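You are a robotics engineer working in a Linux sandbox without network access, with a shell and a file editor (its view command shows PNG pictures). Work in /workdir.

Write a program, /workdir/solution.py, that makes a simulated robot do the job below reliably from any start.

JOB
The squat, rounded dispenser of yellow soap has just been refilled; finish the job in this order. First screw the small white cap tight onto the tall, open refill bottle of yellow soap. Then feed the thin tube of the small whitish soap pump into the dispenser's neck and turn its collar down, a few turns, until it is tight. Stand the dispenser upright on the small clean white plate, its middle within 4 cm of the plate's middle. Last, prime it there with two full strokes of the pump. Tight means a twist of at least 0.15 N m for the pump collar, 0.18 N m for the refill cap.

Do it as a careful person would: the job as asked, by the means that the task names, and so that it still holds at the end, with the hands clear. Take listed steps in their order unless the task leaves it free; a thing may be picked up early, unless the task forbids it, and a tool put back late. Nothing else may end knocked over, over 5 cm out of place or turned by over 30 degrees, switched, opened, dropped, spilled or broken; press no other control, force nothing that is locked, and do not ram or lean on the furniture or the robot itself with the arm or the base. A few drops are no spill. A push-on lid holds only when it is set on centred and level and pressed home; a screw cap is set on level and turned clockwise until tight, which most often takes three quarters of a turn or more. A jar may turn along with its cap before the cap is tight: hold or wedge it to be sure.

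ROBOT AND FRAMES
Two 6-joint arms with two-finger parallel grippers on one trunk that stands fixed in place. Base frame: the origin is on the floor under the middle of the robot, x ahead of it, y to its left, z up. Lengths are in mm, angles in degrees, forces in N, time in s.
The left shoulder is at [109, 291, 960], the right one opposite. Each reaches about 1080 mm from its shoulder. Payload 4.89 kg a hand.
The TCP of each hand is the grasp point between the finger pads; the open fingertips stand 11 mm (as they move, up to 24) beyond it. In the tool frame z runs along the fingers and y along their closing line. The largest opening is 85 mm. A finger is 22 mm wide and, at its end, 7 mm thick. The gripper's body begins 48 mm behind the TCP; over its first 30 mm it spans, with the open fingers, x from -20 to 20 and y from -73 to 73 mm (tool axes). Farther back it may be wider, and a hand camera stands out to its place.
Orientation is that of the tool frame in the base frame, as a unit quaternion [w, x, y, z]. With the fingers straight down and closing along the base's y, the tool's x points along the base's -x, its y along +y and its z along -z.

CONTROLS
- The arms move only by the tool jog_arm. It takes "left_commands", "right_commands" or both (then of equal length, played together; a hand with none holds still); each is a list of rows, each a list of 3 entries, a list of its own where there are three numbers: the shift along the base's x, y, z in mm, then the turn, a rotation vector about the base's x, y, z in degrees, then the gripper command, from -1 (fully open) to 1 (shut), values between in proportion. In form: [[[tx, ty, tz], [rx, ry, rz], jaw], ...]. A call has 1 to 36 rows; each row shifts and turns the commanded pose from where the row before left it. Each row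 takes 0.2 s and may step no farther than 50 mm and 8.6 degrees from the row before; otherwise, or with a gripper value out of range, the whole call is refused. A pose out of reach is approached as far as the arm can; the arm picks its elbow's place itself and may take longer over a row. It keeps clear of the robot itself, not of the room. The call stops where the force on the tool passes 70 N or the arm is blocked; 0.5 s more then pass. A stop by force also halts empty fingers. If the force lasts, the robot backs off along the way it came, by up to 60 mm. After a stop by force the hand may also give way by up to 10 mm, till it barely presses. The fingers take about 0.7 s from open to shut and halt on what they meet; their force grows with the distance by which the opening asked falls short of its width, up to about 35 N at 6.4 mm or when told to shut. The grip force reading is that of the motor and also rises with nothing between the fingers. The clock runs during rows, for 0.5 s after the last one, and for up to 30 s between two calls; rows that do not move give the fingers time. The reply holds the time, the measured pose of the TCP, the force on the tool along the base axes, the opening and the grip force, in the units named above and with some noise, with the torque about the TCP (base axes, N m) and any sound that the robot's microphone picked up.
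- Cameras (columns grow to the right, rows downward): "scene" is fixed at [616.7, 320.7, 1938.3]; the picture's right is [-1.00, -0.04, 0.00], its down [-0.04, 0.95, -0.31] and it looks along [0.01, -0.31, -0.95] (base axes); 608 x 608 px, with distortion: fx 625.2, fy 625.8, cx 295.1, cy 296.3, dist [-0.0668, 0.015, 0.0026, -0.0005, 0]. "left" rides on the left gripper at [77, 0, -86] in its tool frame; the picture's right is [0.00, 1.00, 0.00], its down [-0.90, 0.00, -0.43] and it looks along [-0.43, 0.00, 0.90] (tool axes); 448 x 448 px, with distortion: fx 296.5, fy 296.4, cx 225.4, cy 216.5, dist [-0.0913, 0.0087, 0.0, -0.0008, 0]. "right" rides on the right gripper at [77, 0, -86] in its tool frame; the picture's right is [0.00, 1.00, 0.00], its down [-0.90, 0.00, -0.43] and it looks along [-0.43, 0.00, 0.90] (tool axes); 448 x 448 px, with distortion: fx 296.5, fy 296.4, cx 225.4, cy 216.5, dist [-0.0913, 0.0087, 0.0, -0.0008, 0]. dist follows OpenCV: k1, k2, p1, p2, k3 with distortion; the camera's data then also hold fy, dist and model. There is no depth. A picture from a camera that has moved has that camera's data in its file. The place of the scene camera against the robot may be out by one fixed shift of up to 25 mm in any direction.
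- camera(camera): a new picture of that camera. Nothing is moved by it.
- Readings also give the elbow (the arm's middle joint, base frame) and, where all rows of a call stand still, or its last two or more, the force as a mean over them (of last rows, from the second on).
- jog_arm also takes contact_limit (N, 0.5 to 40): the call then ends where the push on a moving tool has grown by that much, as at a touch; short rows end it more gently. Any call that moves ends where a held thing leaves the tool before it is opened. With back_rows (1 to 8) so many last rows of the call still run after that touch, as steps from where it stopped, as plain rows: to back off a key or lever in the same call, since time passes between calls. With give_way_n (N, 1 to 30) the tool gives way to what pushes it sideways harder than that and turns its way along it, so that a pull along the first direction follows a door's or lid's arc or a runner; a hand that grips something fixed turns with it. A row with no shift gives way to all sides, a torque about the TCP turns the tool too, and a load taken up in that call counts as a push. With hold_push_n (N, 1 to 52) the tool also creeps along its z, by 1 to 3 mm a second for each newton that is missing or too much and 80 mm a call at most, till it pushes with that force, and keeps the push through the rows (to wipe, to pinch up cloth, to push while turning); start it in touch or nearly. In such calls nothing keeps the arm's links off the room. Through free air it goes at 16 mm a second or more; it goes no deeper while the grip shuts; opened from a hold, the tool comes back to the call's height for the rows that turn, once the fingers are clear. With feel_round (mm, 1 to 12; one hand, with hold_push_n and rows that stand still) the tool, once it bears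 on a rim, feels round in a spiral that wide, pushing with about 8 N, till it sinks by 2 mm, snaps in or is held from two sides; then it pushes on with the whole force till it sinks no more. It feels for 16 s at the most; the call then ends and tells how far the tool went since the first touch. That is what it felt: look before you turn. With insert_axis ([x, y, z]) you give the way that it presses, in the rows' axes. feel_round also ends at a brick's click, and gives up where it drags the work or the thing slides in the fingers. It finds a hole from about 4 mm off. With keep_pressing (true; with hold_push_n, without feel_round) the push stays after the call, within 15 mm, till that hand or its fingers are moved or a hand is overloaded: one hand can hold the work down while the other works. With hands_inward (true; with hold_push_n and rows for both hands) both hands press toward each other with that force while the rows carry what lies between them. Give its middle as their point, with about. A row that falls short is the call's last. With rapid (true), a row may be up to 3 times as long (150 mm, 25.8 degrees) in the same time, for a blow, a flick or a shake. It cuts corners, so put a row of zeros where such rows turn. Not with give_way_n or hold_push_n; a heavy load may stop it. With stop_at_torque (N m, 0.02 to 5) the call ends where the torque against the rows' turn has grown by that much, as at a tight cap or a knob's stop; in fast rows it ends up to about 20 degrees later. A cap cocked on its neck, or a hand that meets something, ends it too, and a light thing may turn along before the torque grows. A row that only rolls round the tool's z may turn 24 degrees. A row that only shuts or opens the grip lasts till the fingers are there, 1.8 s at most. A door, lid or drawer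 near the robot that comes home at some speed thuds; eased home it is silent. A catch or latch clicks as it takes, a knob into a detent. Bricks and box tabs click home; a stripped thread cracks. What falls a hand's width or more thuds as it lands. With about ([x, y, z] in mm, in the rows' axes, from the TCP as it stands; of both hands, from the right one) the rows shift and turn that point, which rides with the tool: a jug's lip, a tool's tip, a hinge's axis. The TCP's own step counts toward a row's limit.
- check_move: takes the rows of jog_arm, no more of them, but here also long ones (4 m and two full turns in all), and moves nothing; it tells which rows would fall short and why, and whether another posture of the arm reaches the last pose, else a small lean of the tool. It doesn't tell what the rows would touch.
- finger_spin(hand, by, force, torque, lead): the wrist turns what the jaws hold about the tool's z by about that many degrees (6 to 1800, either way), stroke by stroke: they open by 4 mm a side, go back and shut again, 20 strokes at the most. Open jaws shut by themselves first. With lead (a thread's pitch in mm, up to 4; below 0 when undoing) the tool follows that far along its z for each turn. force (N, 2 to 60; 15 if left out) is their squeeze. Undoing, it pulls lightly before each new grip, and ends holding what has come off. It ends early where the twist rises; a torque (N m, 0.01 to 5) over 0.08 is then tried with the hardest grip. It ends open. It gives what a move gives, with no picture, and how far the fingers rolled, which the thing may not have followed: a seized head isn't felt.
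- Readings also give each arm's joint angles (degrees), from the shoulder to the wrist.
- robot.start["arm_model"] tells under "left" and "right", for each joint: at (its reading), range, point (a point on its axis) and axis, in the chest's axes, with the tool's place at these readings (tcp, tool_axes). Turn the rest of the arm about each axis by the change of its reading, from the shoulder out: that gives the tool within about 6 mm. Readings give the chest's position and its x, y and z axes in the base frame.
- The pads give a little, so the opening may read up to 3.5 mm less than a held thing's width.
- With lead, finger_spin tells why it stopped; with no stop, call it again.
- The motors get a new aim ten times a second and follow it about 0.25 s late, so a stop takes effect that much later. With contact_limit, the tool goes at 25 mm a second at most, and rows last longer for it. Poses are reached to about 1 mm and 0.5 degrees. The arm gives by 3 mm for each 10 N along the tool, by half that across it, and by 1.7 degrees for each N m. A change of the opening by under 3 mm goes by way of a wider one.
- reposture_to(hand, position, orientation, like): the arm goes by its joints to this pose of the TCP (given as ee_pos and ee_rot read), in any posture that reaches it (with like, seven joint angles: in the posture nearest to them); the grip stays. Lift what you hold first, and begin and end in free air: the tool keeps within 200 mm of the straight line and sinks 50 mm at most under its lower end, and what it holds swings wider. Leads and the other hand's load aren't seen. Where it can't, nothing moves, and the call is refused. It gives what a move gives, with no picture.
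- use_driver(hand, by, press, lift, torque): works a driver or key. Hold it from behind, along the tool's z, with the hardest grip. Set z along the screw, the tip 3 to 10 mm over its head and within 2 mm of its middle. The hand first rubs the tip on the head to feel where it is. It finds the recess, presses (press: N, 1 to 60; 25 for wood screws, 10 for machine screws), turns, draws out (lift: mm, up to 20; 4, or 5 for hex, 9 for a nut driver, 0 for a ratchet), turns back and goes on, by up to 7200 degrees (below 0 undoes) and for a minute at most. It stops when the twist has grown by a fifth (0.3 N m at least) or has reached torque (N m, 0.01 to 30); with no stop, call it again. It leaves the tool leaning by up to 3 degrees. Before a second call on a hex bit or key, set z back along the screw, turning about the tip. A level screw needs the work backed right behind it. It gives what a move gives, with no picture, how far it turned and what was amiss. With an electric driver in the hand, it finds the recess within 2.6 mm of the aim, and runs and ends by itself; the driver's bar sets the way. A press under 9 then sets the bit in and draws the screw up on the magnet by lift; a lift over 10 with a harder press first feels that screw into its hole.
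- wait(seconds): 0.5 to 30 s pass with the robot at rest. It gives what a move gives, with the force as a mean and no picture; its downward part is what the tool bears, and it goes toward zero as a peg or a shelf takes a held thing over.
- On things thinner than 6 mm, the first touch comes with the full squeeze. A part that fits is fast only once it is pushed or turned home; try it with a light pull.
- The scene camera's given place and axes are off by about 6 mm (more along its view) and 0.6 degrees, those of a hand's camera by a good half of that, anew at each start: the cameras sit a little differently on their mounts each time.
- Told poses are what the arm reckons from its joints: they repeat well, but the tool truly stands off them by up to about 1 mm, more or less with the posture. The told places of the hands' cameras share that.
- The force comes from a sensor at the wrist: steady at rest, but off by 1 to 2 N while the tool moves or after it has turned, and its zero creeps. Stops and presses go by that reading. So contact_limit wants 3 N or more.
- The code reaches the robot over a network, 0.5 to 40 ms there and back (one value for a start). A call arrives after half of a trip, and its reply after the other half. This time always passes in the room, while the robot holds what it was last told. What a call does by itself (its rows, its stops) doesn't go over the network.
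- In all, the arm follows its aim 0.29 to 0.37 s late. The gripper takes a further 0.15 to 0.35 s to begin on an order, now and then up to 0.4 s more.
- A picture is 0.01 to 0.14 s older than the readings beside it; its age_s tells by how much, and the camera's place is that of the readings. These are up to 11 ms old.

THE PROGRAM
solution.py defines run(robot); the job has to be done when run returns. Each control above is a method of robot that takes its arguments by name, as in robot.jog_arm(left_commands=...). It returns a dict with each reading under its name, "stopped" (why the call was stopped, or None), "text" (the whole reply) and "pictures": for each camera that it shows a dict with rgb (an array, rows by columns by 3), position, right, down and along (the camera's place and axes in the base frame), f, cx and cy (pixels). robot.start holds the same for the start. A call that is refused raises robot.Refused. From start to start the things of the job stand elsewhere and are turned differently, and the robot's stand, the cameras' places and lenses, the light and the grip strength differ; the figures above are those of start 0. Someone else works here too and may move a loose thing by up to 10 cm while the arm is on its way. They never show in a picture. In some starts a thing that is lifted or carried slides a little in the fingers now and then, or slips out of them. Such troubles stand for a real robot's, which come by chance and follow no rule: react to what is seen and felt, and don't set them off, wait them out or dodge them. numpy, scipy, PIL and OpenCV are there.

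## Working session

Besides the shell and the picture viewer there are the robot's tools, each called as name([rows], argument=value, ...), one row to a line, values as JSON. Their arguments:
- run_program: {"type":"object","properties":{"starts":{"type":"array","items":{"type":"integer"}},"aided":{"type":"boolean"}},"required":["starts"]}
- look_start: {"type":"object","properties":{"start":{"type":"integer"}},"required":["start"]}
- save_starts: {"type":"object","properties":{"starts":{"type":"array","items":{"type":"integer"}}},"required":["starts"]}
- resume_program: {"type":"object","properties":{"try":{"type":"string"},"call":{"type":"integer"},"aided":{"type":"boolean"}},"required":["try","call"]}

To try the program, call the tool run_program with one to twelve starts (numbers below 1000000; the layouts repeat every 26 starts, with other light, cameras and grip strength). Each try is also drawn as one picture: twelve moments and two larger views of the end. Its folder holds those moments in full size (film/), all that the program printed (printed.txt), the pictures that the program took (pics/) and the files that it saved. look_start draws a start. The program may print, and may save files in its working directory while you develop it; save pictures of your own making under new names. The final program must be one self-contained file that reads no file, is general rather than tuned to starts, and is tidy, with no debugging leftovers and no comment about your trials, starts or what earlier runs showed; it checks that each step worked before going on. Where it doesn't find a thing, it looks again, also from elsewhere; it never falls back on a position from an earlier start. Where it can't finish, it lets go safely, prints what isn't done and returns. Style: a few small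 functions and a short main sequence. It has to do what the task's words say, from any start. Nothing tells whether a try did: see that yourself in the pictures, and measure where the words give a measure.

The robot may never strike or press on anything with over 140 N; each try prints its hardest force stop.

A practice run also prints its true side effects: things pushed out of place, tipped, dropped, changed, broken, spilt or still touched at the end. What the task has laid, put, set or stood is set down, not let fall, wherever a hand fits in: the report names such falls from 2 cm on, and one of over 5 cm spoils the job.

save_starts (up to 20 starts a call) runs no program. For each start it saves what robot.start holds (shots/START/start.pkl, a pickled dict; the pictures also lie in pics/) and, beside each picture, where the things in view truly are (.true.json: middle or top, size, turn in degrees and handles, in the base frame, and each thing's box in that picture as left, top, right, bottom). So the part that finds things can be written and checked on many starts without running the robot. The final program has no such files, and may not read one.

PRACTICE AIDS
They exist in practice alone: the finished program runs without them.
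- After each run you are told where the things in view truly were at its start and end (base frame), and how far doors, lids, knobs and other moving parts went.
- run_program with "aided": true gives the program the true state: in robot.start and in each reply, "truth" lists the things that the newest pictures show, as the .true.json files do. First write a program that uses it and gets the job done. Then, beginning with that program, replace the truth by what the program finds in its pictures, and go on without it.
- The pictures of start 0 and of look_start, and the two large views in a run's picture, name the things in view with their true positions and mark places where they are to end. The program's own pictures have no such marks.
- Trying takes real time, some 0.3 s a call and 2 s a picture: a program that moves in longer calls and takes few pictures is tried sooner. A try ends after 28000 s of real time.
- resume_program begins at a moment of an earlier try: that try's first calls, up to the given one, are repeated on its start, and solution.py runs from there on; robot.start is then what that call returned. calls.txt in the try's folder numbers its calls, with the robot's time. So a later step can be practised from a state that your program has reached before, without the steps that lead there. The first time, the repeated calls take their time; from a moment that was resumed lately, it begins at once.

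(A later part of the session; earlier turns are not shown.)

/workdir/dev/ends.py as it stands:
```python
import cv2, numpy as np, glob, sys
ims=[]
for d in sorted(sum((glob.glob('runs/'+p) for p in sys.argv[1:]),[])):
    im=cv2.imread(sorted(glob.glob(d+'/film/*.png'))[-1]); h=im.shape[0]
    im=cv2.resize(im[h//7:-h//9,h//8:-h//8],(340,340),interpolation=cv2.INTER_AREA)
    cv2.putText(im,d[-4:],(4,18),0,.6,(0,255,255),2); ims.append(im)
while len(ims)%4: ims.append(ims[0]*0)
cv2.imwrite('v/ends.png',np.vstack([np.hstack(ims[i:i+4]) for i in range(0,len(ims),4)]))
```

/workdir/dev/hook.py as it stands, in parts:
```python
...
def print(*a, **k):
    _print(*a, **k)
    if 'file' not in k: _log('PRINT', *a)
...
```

View /workdir/v/ends.png

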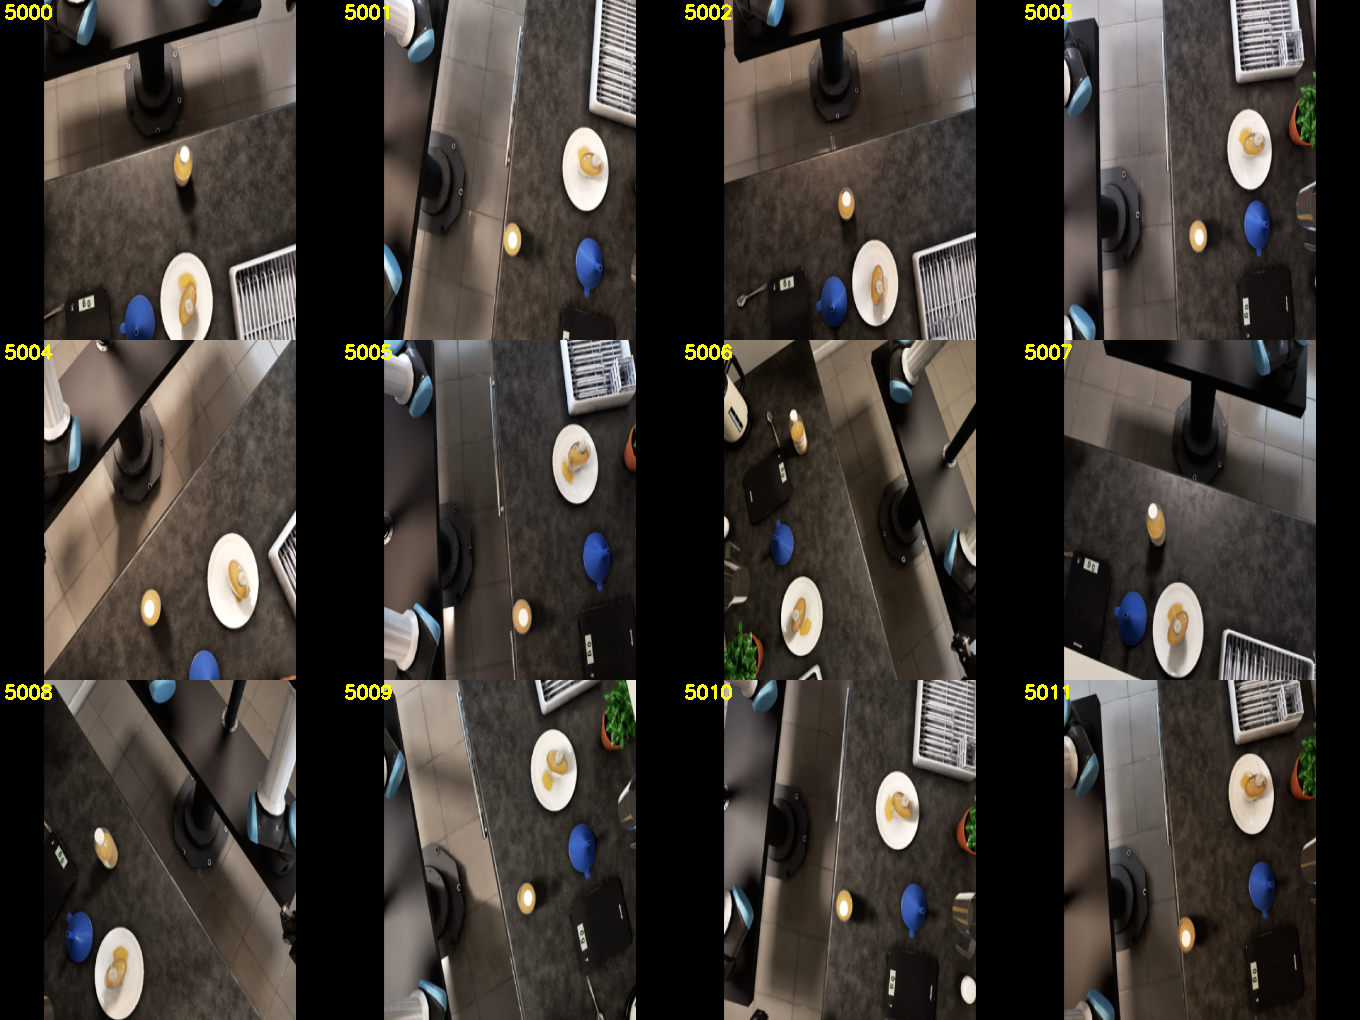

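run_program(starts=[5012,5013,5014,5015,5016,5017,5018,5019,5020,5021,5022,5023])

```text
start 5012: the program ran to its end; ended at 317 s after 169 calls; force stops 0; side effects: none; picture: runs/038_start5012/film.png
truly, at the start (base frame, mm): soap refill bottle middle [740.0, -105.0, 993.0], turned 150.0 degrees; soap dispenser middle [638.0, 140.0, 965.0], turned 80.0 degrees; side plate top [858.0, 83.0, 906.0], turned -90.0 degrees; soap pump middle [703.0, 301.0, 912.0], slid to -0.0 (shut 0.0, open 11.0); refill cap middle [730.0, -300.0, 909.0], turned -90.0 degrees
truly, at the end (base frame, mm): soap refill bottle middle [740.0, -106.0, 993.0], turned 144.0 degrees; soap dispenser middle [860.0, 82.0, 972.0], turned -19.0 degrees; side plate top [858.0, 83.0, 906.0], turned -90.0 degrees; soap pump middle [864.0, 84.0, 1062.0], slid to -0.0 (shut 0.0, open 11.0)
truly, parts that move: soap pump slides from 0 (shut) to 11 (open) mm: -0 at the start, -0 to 11 on the way, -0 at the end; dishwasher program dial turns from 0 (shut) to 240 (open) degrees: 0 at the start, 0 to 0 on the way, 0 at the end; dishwasher power button slides from 0 (shut) to 2 (open) mm: -0 at the start, -0 to -0 on the way, -0 at the end; dishwasher start button slides from 0 (shut) to 2 (open) mm: -0 at the start, -0 to -0 on the way, -0 at the end; kitchen scale tare button slides from 0 (shut) to 2 (open) mm: -0 at the start, -0 to -0 on the way, -0 at the end; top right drawer unit drawer slides from 0 (shut) to 575 (open) mm: 0 at the start, 0 to 0 on the way, 0 at the end; kettle switch turns from 0 (shut) to 14 (open) degrees: 0 at the start, 0 to 0 on the way, 0 at the end

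start 5013: the program ran to its end; ended at 331 s after 175 calls; force stops 0; side effects: none; picture: runs/038_start5013/film.png
truly, at the start (base frame, mm): soap refill bottle middle [553.0, -239.0, 993.0], turned -73.0 degrees; soap dispenser middle [575.0, 91.0, 965.0], turned -43.0 degrees; side plate top [790.0, 48.0, 906.0], turned -65.0 degrees; soap pump middle [603.0, 301.0, 912.0], slid to -0.0 (shut 0.0, open 11.0)
truly, at the end (base frame, mm): soap refill bottle middle [552.0, -240.0, 993.0], turned -76.0 degrees; soap dispenser middle [789.0, 50.0, 972.0], turned -21.0 degrees; side plate top [790.0, 48.0, 906.0], turned -65.0 degrees; soap pump middle [786.0, 45.0, 1062.0], slid to -0.0 (shut 0.0, open 11.0); refill cap middle [552.0, -240.0, 1079.0], turned 89.0 degrees
truly, parts that move: soap pump slides from 0 (shut) to 11 (open) mm: -0 at the start, -0 to 11 on the way, -0 at the end; dishwasher program dial turns from 0 (shut) to 240 (open) degrees: 0 at the start, 0 to 0 on the way, 0 at the end; dishwasher power button slides from 0 (shut) to 2 (open) mm: -0 at the start, -0 to -0 on the way, -0 at the end; kitchen scale tare button slides from 0 (shut) to 2 (open) mm: -0 at the start, -0 to -0 on the way, -0 at the end; top right drawer unit drawer slides from 0 (shut) to 575 (open) mm: 0 at the start, 0 to 0 on the way, 0 at the end; kettle switch turns from 0 (shut) to 14 (open) degrees: 0 at the start, 0 to 0 on the way, 0 at the end; kettle lid turns from 0 (shut) to 82 (open) degrees: -0 at the start, -0 to -0 on the way, -0 at the end; second right drawer unit drawer slides from 0 (shut) to 575 (open) mm: 0 at the start, 0 to 0 on the way, 0 at the end

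start 5014: the program ran to its end; ended at 330 s after 180 calls; force stops 0; side effects: none; picture: runs/038_start5014/film.png
truly, at the start (base frame, mm): soap refill bottle middle [738.0, -147.0, 993.0], turned -159.0 degrees; soap dispenser middle [572.0, 203.0, 965.0], turned 174.0 degrees; side plate top [886.0, 42.0, 906.0], turned -174.0 degrees; soap pump middle [653.0, 301.0, 912.0], slid to -0.0 (shut 0.0, open 11.0); pump collar middle [735.0, 308.0, 914.0], turned -89.0 degrees
truly, at the end (base frame, mm): soap refill bottle middle [739.0, -145.0, 993.0], turned -164.0 degrees; soap dispenser middle [885.0, 42.0, 972.0], turned 180.0 degrees; side plate top [886.0, 42.0, 906.0], turned -174.0 degrees; soap pump middle [885.0, 47.0, 1062.0], slid to -0.0 (shut 0.0, open 11.0)
truly, parts that move: soap pump slides from 0 (shut) to 11 (open) mm: -0 at the start, -0 to 11 on the way, -0 at the end; dishwasher program dial turns from 0 (shut) to 240 (open) degrees: 0 at the start, 0 to 0 on the way, 0 at the end; dishwasher power button slides from 0 (shut) to 2 (open) mm: -0 at the start, -0 to -0 on the way, -0 at the end; kitchen scale tare button slides from 0 (shut) to 2 (open) mm: -0 at the start, -0 to -0 on the way, -0 at the end; kettle switch turns from 0 (shut) to 14 (open) degrees: 0 at the start, 0 to 0 on the way, 0 at the end

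start 5015: the program ran to its end; ended at 366 s after 187 calls; force stops 0; side effects: none; picture: runs/038_start5015/film.png
truly, at the start (base frame, mm): soap refill bottle middle [761.0, -233.0, 993.0], turned -59.0 degrees; soap dispenser middle [736.0, -88.0, 965.0], turned -75.0 degrees; side plate top [890.0, -20.0, 906.0], turned -90.0 degrees; soap pump middle [653.0, 251.0, 912.0], slid to -0.0 (shut 0.0, open 11.0); pump collar middle [735.0, 258.0, 914.0], turned -89.0 degrees
truly, at the end (base frame, mm): soap refill bottle middle [761.0, -234.0, 993.0], turned -62.0 degrees; soap dispenser middle [891.0, -18.0, 972.0], turned 159.0 degrees; side plate top [890.0, -20.0, 906.0], turned -90.0 degrees; soap pump middle [893.0, -13.0, 1062.0], slid to -0.0 (shut 0.0, open 11.0)
truly, parts that move: soap pump slides from 0 (shut) to 11 (open) mm: -0 at the start, -0 to 11 on the way, -0 at the end; dishwasher program dial turns from 0 (shut) to 240 (open) degrees: 0 at the start, 0 to 0 on the way, 0 at the end; dishwasher power button slides from 0 (shut) to 2 (open) mm: -0 at the start, -0 to -0 on the way, -0 at the end; kitchen scale tare button slides from 0 (shut) to 2 (open) mm: -0 at the start, -0 to -0 on the way, -0 at the end; top right drawer unit drawer slides from 0 (shut) to 575 (open) mm: 0 at the start, 0 to 0 on the way, 0 at the end; dial turns from 0 (shut) to 355 (open) degrees: 0 at the start, 0 to 0 on the way, 0 at the end; second right drawer unit drawer slides from 0 (shut) to 575 (open) mm: 0 at the start, 0 to 0 on the way, 0 at the end; kettle lid turns from 0 (shut) to 82 (open) degrees: -0 at the start, -0 to -0 on the way, -0 at the end

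start 5016: the program ran to its end; ended at 368 s after 197 calls; force stops 0; side effects: none; picture: runs/038_start5016/film.png
truly, at the start (base frame, mm): soap refill bottle middle [636.0, -135.0, 993.0], turned 60.0 degrees; soap dispenser middle [614.0, 206.0, 965.0], turned 146.0 degrees; side plate top [877.0, 63.0, 906.0], turned -15.0 degrees; soap pump middle [653.0, 301.0, 912.0], slid to -0.0 (shut 0.0, open 11.0); pump collar middle [735.0, 308.0, 914.0], turned -89.0 degrees
truly, at the end (base frame, mm): soap refill bottle middle [636.0, -135.0, 993.0], turned 59.0 degrees; soap dispenser middle [877.0, 63.0, 972.0], turned 174.0 degrees; side plate top [877.0, 63.0, 906.0], turned -15.0 degrees; soap pump middle [877.0, 68.0, 1062.0], slid to -0.0 (shut 0.0, open 11.0); refill cap middle [636.0, -135.0, 1079.0], turned -170.0 degrees
truly, parts that move: soap pump slides from 0 (shut) to 11 (open) mm: -0 at the start, -0 to 11 on the way, -0 at the end; dishwasher program dial turns from 0 (shut) to 240 (open) degrees: 0 at the start, 0 to 0 on the way, 0 at the end; dishwasher power button slides from 0 (shut) to 2 (open) mm: -0 at the start, -0 to -0 on the way, -0 at the end; kitchen scale tare button slides from 0 (shut) to 2 (open) mm: -0 at the start, -0 to -0 on the way, -0 at the end; kettle switch turns from 0 (shut) to 14 (open) degrees: 0 at the start, 0 to 0 on the way, 0 at the end

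start 5017: the program ran to its end; ended at 352 s after 198 calls; force stops 0; side effects: none; picture: runs/038_start5017/film.png
truly, at the start (base frame, mm): soap refill bottle middle [685.0, -11.0, 993.0], turned 66.0 degrees; soap dispenser middle [566.0, 255.0, 965.0], turned -1.0 degrees; side plate top [893.0, 56.0, 906.0], turned 88.0 degrees; soap pump middle [653.0, 301.0, 912.0], slid to -0.0 (shut 0.0, open 11.0)
truly, at the end (base frame, mm): soap refill bottle middle [685.0, -11.0, 993.0], turned 66.0 degrees; soap dispenser middle [894.0, 56.0, 972.0], turned -20.0 degrees; side plate top [893.0, 56.0, 906.0], turned 88.0 degrees; soap pump middle [897.0, 61.0, 1062.0], slid to -0.0 (shut 0.0, open 11.0)
truly, parts that move: soap pump slides from 0 (shut) to 11 (open) mm: -0 at the start, -0 to 11 on the way, -0 at the end; dishwasher program dial turns from 0 (shut) to 240 (open) degrees: 0 at the start, 0 to 0 on the way, 0 at the end; dishwasher power button slides from 0 (shut) to 2 (open) mm: -0 at the start, -0 to -0 on the way, -0 at the end; dishwasher start button slides from 0 (shut) to 2 (open) mm: -0 at the start, -0 to -0 on the way, -0 at the end; kitchen scale tare button slides from 0 (shut) to 2 (open) mm: -0 at the start, -0 to -0 on the way, -0 at the end; kettle switch turns from 0 (shut) to 14 (open) degrees: 0 at the start, 0 to 0 on the way, 0 at the end

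start 5018: the program ran to its end; ended at 374 s after 209 calls; force stops 0; side effects: none; picture: runs/038_start5018/film.png
truly, at the start (base frame, mm): soap refill bottle middle [658.0, 108.0, 993.0], turned -138.0 degrees; soap dispenser middle [708.0, 256.0, 965.0], turned 139.0 degrees; side plate top [940.0, 80.0, 906.0], turned -90.0 degrees; soap pump middle [703.0, 351.0, 912.0], slid to -0.0 (shut 0.0, open 11.0)
truly, at the end (base frame, mm): soap refill bottle middle [659.0, 108.0, 993.0], turned -135.0 degrees; soap dispenser middle [936.0, 81.0, 972.0], turned 160.0 degrees; side plate top [940.0, 80.0, 906.0], turned -90.0 degrees; soap pump middle [936.0, 86.0, 1062.0], slid to -0.0 (shut 0.0, open 11.0)
truly, parts that move: soap pump slides from 0 (shut) to 11 (open) mm: -0 at the start, -0 to 11 on the way, -0 at the end; dishwasher program dial turns from 0 (shut) to 240 (open) degrees: 0 at the start, 0 to 0 on the way, 0 at the end; dishwasher power button slides from 0 (shut) to 2 (open) mm: -0 at the start, -0 to -0 on the way, -0 at the end; dishwasher start button slides from 0 (shut) to 2 (open) mm: -0 at the start, -0 to -0 on the way, -0 at the end; kitchen scale tare button slides from 0 (shut) to 2 (open) mm: -0 at the start, -0 to -0 on the way, -0 at the end; kettle switch turns from 0 (shut) to 14 (open) degrees: 0 at the start, 0 to 0 on the way, 0 at the end; dial turns from 0 (shut) to 355 (open) degrees: 0 at the start, 0 to 0 on the way, 0 at the end

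start 5019: the program ran to its end; ended at 399 s after 214 calls; force stops 0; side effects: none; picture: runs/038_start5019/film.png
truly, at the start (base frame, mm): soap refill bottle middle [709.0, -61.0, 993.0], turned 40.0 degrees; soap dispenser middle [716.0, 92.0, 965.0], turned -39.0 degrees; side plate top [927.0, 40.0, 906.0], turned -177.0 degrees; soap pump middle [703.0, 301.0, 912.0], slid to -0.0 (shut 0.0, open 11.0)
truly, at the end (base frame, mm): soap refill bottle middle [708.0, -61.0, 993.0], turned 40.0 degrees; soap dispenser middle [921.0, 41.0, 972.0], turned -19.0 degrees; soap pump middle [921.0, 46.0, 1062.0], slid to -0.0 (shut 0.0, open 11.0)
truly, parts that move: soap pump slides from 0 (shut) to 11 (open) mm: -0 at the start, -0 to 11 on the way, -0 at the end; dishwasher program dial turns from 0 (shut) to 240 (open) degrees: 0 at the start, 0 to 0 on the way, 0 at the end; dishwasher power button slides from 0 (shut) to 2 (open) mm: -0 at the start, -0 to -0 on the way, -0 at the end; dishwasher start button slides from 0 (shut) to 2 (open) mm: -0 at the start, -0 to -0 on the way, -0 at the end; kitchen scale tare button slides from 0 (shut) to 2 (open) mm: -0 at the start, -0 to -0 on the way, -0 at the end; kettle switch turns from 0 (shut) to 14 (open) degrees: 0 at the start, 0 to 0 on the way, 0 at the end
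fit_pump: the pump has slipped

start 5020: the program ran to its end; ended at 312 s after 170 calls; force stops 0; side effects: none; picture: runs/038_start5020/film.png
truly, at the start (base frame, mm): soap refill bottle middle [687.0, -54.0, 993.0], turned 71.0 degrees; soap dispenser middle [602.0, 101.0, 965.0], turned -178.0 degrees; side plate top [890.0, 80.0, 906.0], turned -90.0 degrees; soap pump middle [653.0, 351.0, 912.0], slid to -0.0 (shut 0.0, open 11.0)
truly, at the end (base frame, mm): soap refill bottle middle [687.0, -53.0, 993.0], turned 72.0 degrees; soap dispenser middle [889.0, 82.0, 972.0], turned 179.0 degrees; side plate top [890.0, 80.0, 906.0], turned -90.0 degrees; soap pump middle [887.0, 87.0, 1062.0], slid to -0.0 (shut 0.0, open 11.0)
truly, parts that move: soap pump slides from 0 (shut) to 11 (open) mm: -0 at the start, -0 to 11 on the way, -0 at the end; dishwasher program dial turns from 0 (shut) to 240 (open) degrees: 0 at the start, 0 to 0 on the way, 0 at the end; dishwasher power button slides from 0 (shut) to 2 (open) mm: -0 at the start, -0 to -0 on the way, -0 at the end; kitchen scale tare button slides from 0 (shut) to 2 (open) mm: -0 at the start, -0 to -0 on the way, -0 at the end; kettle switch turns from 0 (shut) to 14 (open) degrees: 0 at the start, 0 to 0 on the way, 0 at the end; top right drawer unit drawer slides from 0 (shut) to 575 (open) mm: 0 at the start, 0 to 0 on the way, 0 at the end; dial turns from 0 (shut) to 355 (open) degrees: 0 at the start, 0 to 0 on the way, 0 at the end

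start 5021: the program ran to its end; ended at 329 s after 174 calls; force stops 0; side effects: none; picture: runs/038_start5021/film.png
truly, at the start (base frame, mm): soap refill bottle middle [619.0, -219.0, 993.0], turned 35.0 degrees; soap dispenser middle [498.0, 33.0, 965.0], turned -91.0 degrees; side plate top [840.0, 30.0, 906.0], turned -90.0 degrees; soap pump middle [603.0, 301.0, 912.0], slid to -0.0 (shut 0.0, open 11.0); refill cap middle [630.0, -300.0, 909.0], turned -90.0 degrees; pump collar middle [685.0, 308.0, 914.0], turned -89.0 degrees; kitchen scale tare button middle [779.0, -405.0, 919.0], slid to -0.0 (shut 0.0, open 2.0)
truly, at the end (base frame, mm): soap refill bottle middle [619.0, -219.0, 993.0], turned 34.0 degrees; soap dispenser middle [842.0, 30.0, 972.0], turned -38.0 degrees; side plate top [840.0, 30.0, 906.0], turned -90.0 degrees; soap pump middle [837.0, 28.0, 1062.0], slid to -0.0 (shut 0.0, open 11.0); refill cap middle [619.0, -219.0, 1079.0], turned 150.0 degrees
truly, parts that move: soap pump slides from 0 (shut) to 11 (open) mm: -0 at the start, -0 to 11 on the way, -0 at the end; kitchen scale tare button slides from 0 (shut) to 2 (open) mm: -0 at the start, -0 to -0 on the way, -0 at the end; dishwasher program dial turns from 0 (shut) to 240 (open) degrees: 0 at the start, 0 to 0 on the way, 0 at the end; top right drawer unit drawer slides from 0 (shut) to 575 (open) mm: 0 at the start, 0 to 0 on the way, 0 at the end; kettle switch turns from 0 (shut) to 14 (open) degrees: 0 at the start, 0 to 0 on the way, 0 at the end

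start 5022: the program ran to its end; ended at 324 s after 172 calls; force stops 0; side effects: none; picture: runs/038_start5022/film.png
truly, at the start (base frame, mm): soap refill bottle middle [594.0, -354.0, 993.0], turned -113.0 degrees; soap dispenser middle [715.0, 126.0, 965.0], turned 29.0 degrees; side plate top [890.0, 30.0, 906.0], turned -90.0 degrees; soap pump middle [653.0, 301.0, 912.0], slid to -0.0 (shut 0.0, open 11.0)
truly, at the end (base frame, mm): soap refill bottle middle [595.0, -351.0, 993.0], turned -118.0 degrees; soap dispenser middle [889.0, 30.0, 972.0], turned 20.0 degrees; side plate top [890.0, 30.0, 906.0], turned -90.0 degrees; soap pump middle [886.0, 35.0, 1062.0], slid to -0.0 (shut 0.0, open 11.0); refill cap middle [595.0, -351.0, 1079.0], turned -61.0 degrees
truly, parts that move: soap pump slides from 0 (shut) to 11 (open) mm: -0 at the start, -0 to 11 on the way, -0 at the end; dishwasher program dial turns from 0 (shut) to 240 (open) degrees: 0 at the start, 0 to 0 on the way, 0 at the end; dishwasher power button slides from 0 (shut) to 2 (open) mm: -0 at the start, -0 to -0 on the way, -0 at the end; dishwasher start button slides from 0 (shut) to 2 (open) mm: -0 at the start, -0 to -0 on the way, -0 at the end; kitchen scale tare button slides from 0 (shut) to 2 (open) mm: -0 at the start, -0 to -0 on the way, -0 at the end; top right drawer unit drawer slides from 0 (shut) to 575 (open) mm: 0 at the start, 0 to 0 on the way, 0 at the end; second right drawer unit drawer slides from 0 (shut) to 575 (open) mm: 0 at the start, 0 to 0 on the way, 0 at the end; kettle lid turns from 0 (shut) to 82 (open) degrees: -0 at the start, -0 to -0 on the way, -0 at the end

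start 5023: the program ran to its end; ended at 341 s after 187 calls; force stops 0; side effects: none; picture: runs/038_start5023/film.png
truly, at the start (base frame, mm): soap refill bottle middle [656.0, -174.0, 993.0], turned -8.0 degrees; soap dispenser middle [707.0, -23.0, 965.0], turned -17.0 degrees; side plate top [890.0, 80.0, 906.0], turned -90.0 degrees; soap pump middle [653.0, 351.0, 912.0], slid to -0.0 (shut 0.0, open 11.0); pump collar middle [735.0, 358.0, 914.0], turned -89.0 degrees; refill cap middle [680.0, -250.0, 909.0], turned -90.0 degrees
truly, at the end (base frame, mm): soap refill bottle middle [657.0, -174.0, 993.0], turned -7.0 degrees; soap dispenser middle [888.0, 79.0, 972.0], turned -1.0 degrees; side plate top [890.0, 80.0, 906.0], turned -90.0 degrees; soap pump middle [885.0, 84.0, 1062.0], slid to -0.0 (shut 0.0, open 11.0); refill cap middle [657.0, -174.0, 1079.0], turned 90.0 degrees
truly, parts that move: soap pump slides from 0 (shut) to 11 (open) mm: -0 at the start, -0 to 11 on the way, -0 at the end; dishwasher program dial turns from 0 (shut) to 240 (open) degrees: 0 at the start, 0 to 0 on the way, 0 at the end; dishwasher start button slides from 0 (shut) to 2 (open) mm: -0 at the start, -0 to -0 on the way, -0 at the end; kitchen scale tare button slides from 0 (shut) to 2 (open) mm: -0 at the start, -0 to -0 on the way, -0 at the end; top right drawer unit drawer slides from 0 (shut) to 575 (open) mm: 0 at the start, 0 to 0 on the way, 0 at the end; kettle switch turns from 0 (shut) to 14 (open) degrees: 0 at the start, 0 to 0 on the way, 0 at the end; kettle lid turns from 0 (shut) to 82 (open) degrees: -0 at the start, -0 to -0 on the way, -0 at the end; dial turns from 0 (shut) to 355 (open) degrees: 0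 at the start, 0 to 0 on the way, 0 at the end
```

```bash
cd /workdir && python3 dev/ends.py '038*' && python3 - <<'E'
import cv2, numpy as np, glob
fs=[f for f in sorted(glob.glob('runs/038_start5019/pics/*.png')) if 'scene' not in f]
print(len(fs),[f.split('/')[-1][:-4] for f in fs])
ims=[]
for f in fs[13:25]:
    im=cv2.resize(cv2.imread(f),(300,300),interpolation=cv2.INTER_AREA); cv2.putText(im,f.split('/')[-1],(4,16),0,.5,(0,255,255),1); ims.append(im)
while len(ims)%4: ims.append(ims[0]*0)
cv2.imwrite('v/slip5019.png',np.vstack([np.hstack(ims[i:i+4]) for i in range(0,len(ims),4)]))
E
cmp solution.py runs/038_start5023/solution.py && cmp solution.py runs/037_start5000/solution.py && echo same
```

```text
26 ['000_left', '000_right', '006_left', '008_left', '011_left', '013_left', '017_right', '019_right', '022_right', '024_right', '033_left', '038_right', '043_right', '099_left', '114_right', '119_left', '123_left', '137_right', '141_left', '146_left', '152_left', '154_left', '206_left', '212_left', '215_left', '225_left']
same
```

View /workdir/v/ends.png

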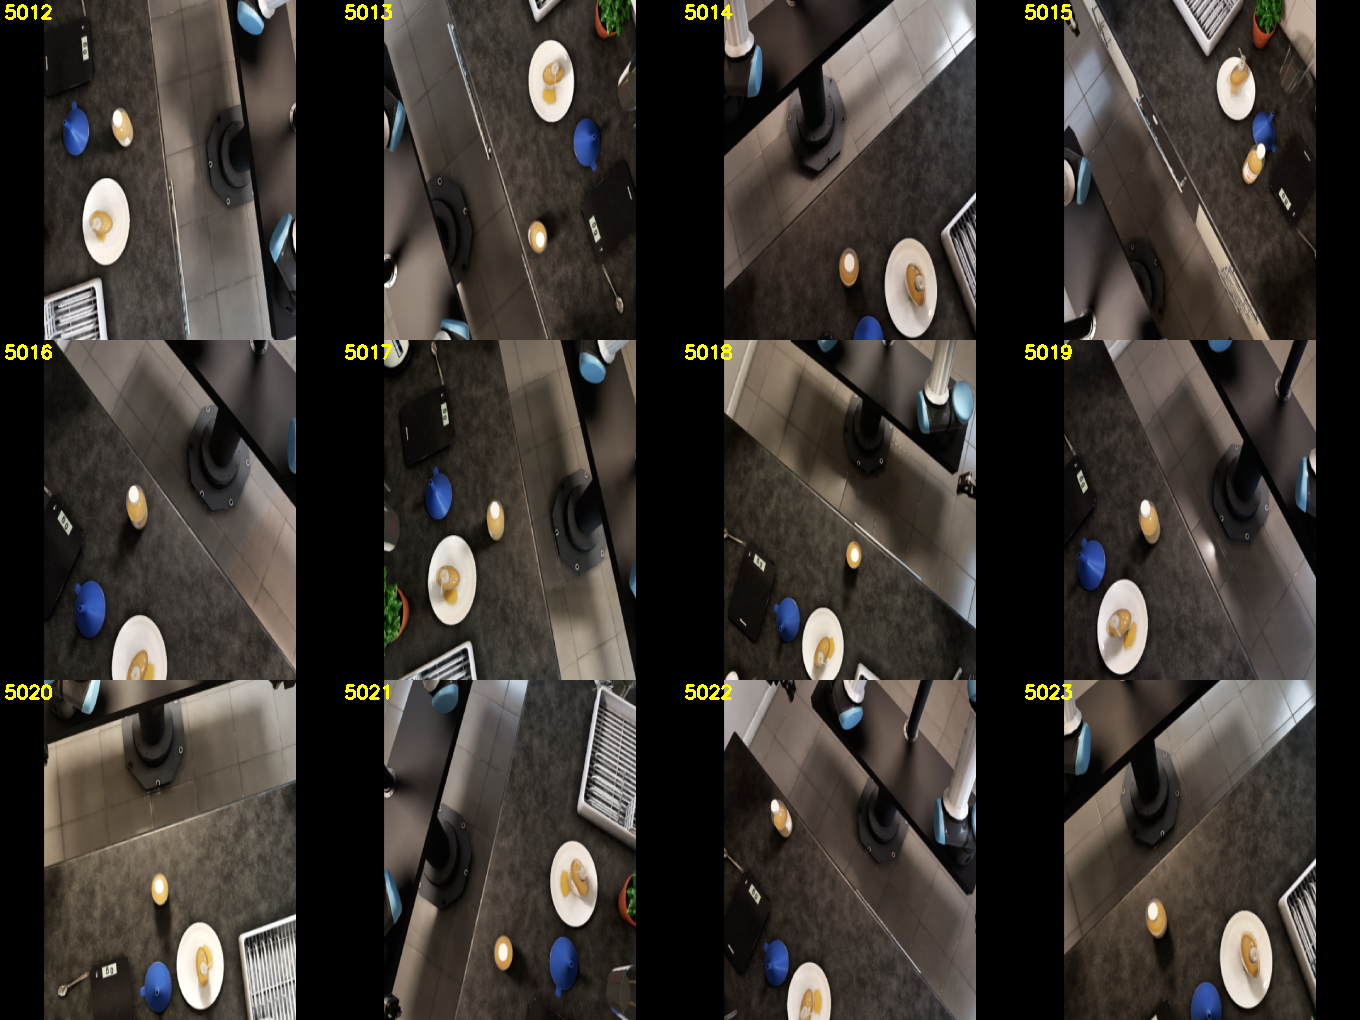

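View /workdir/v/slip5019.png

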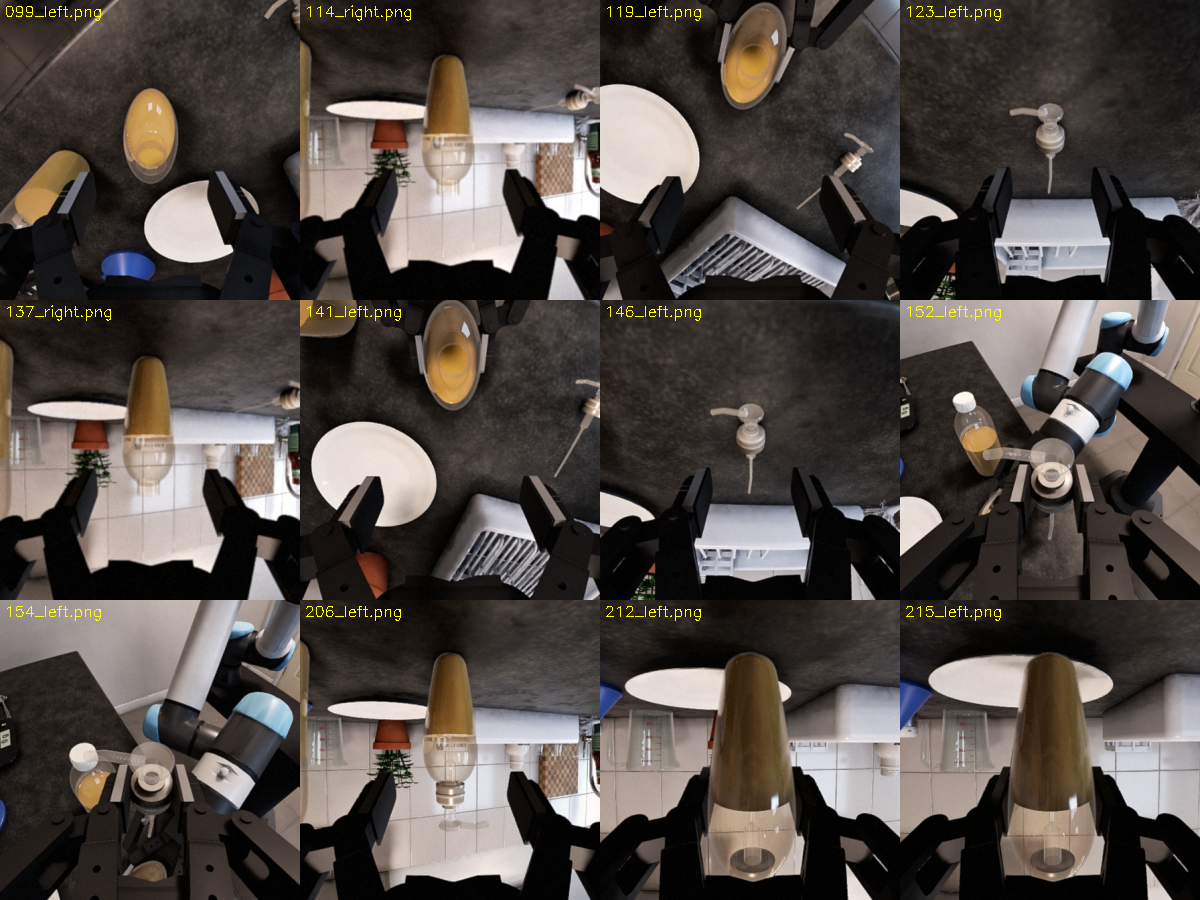

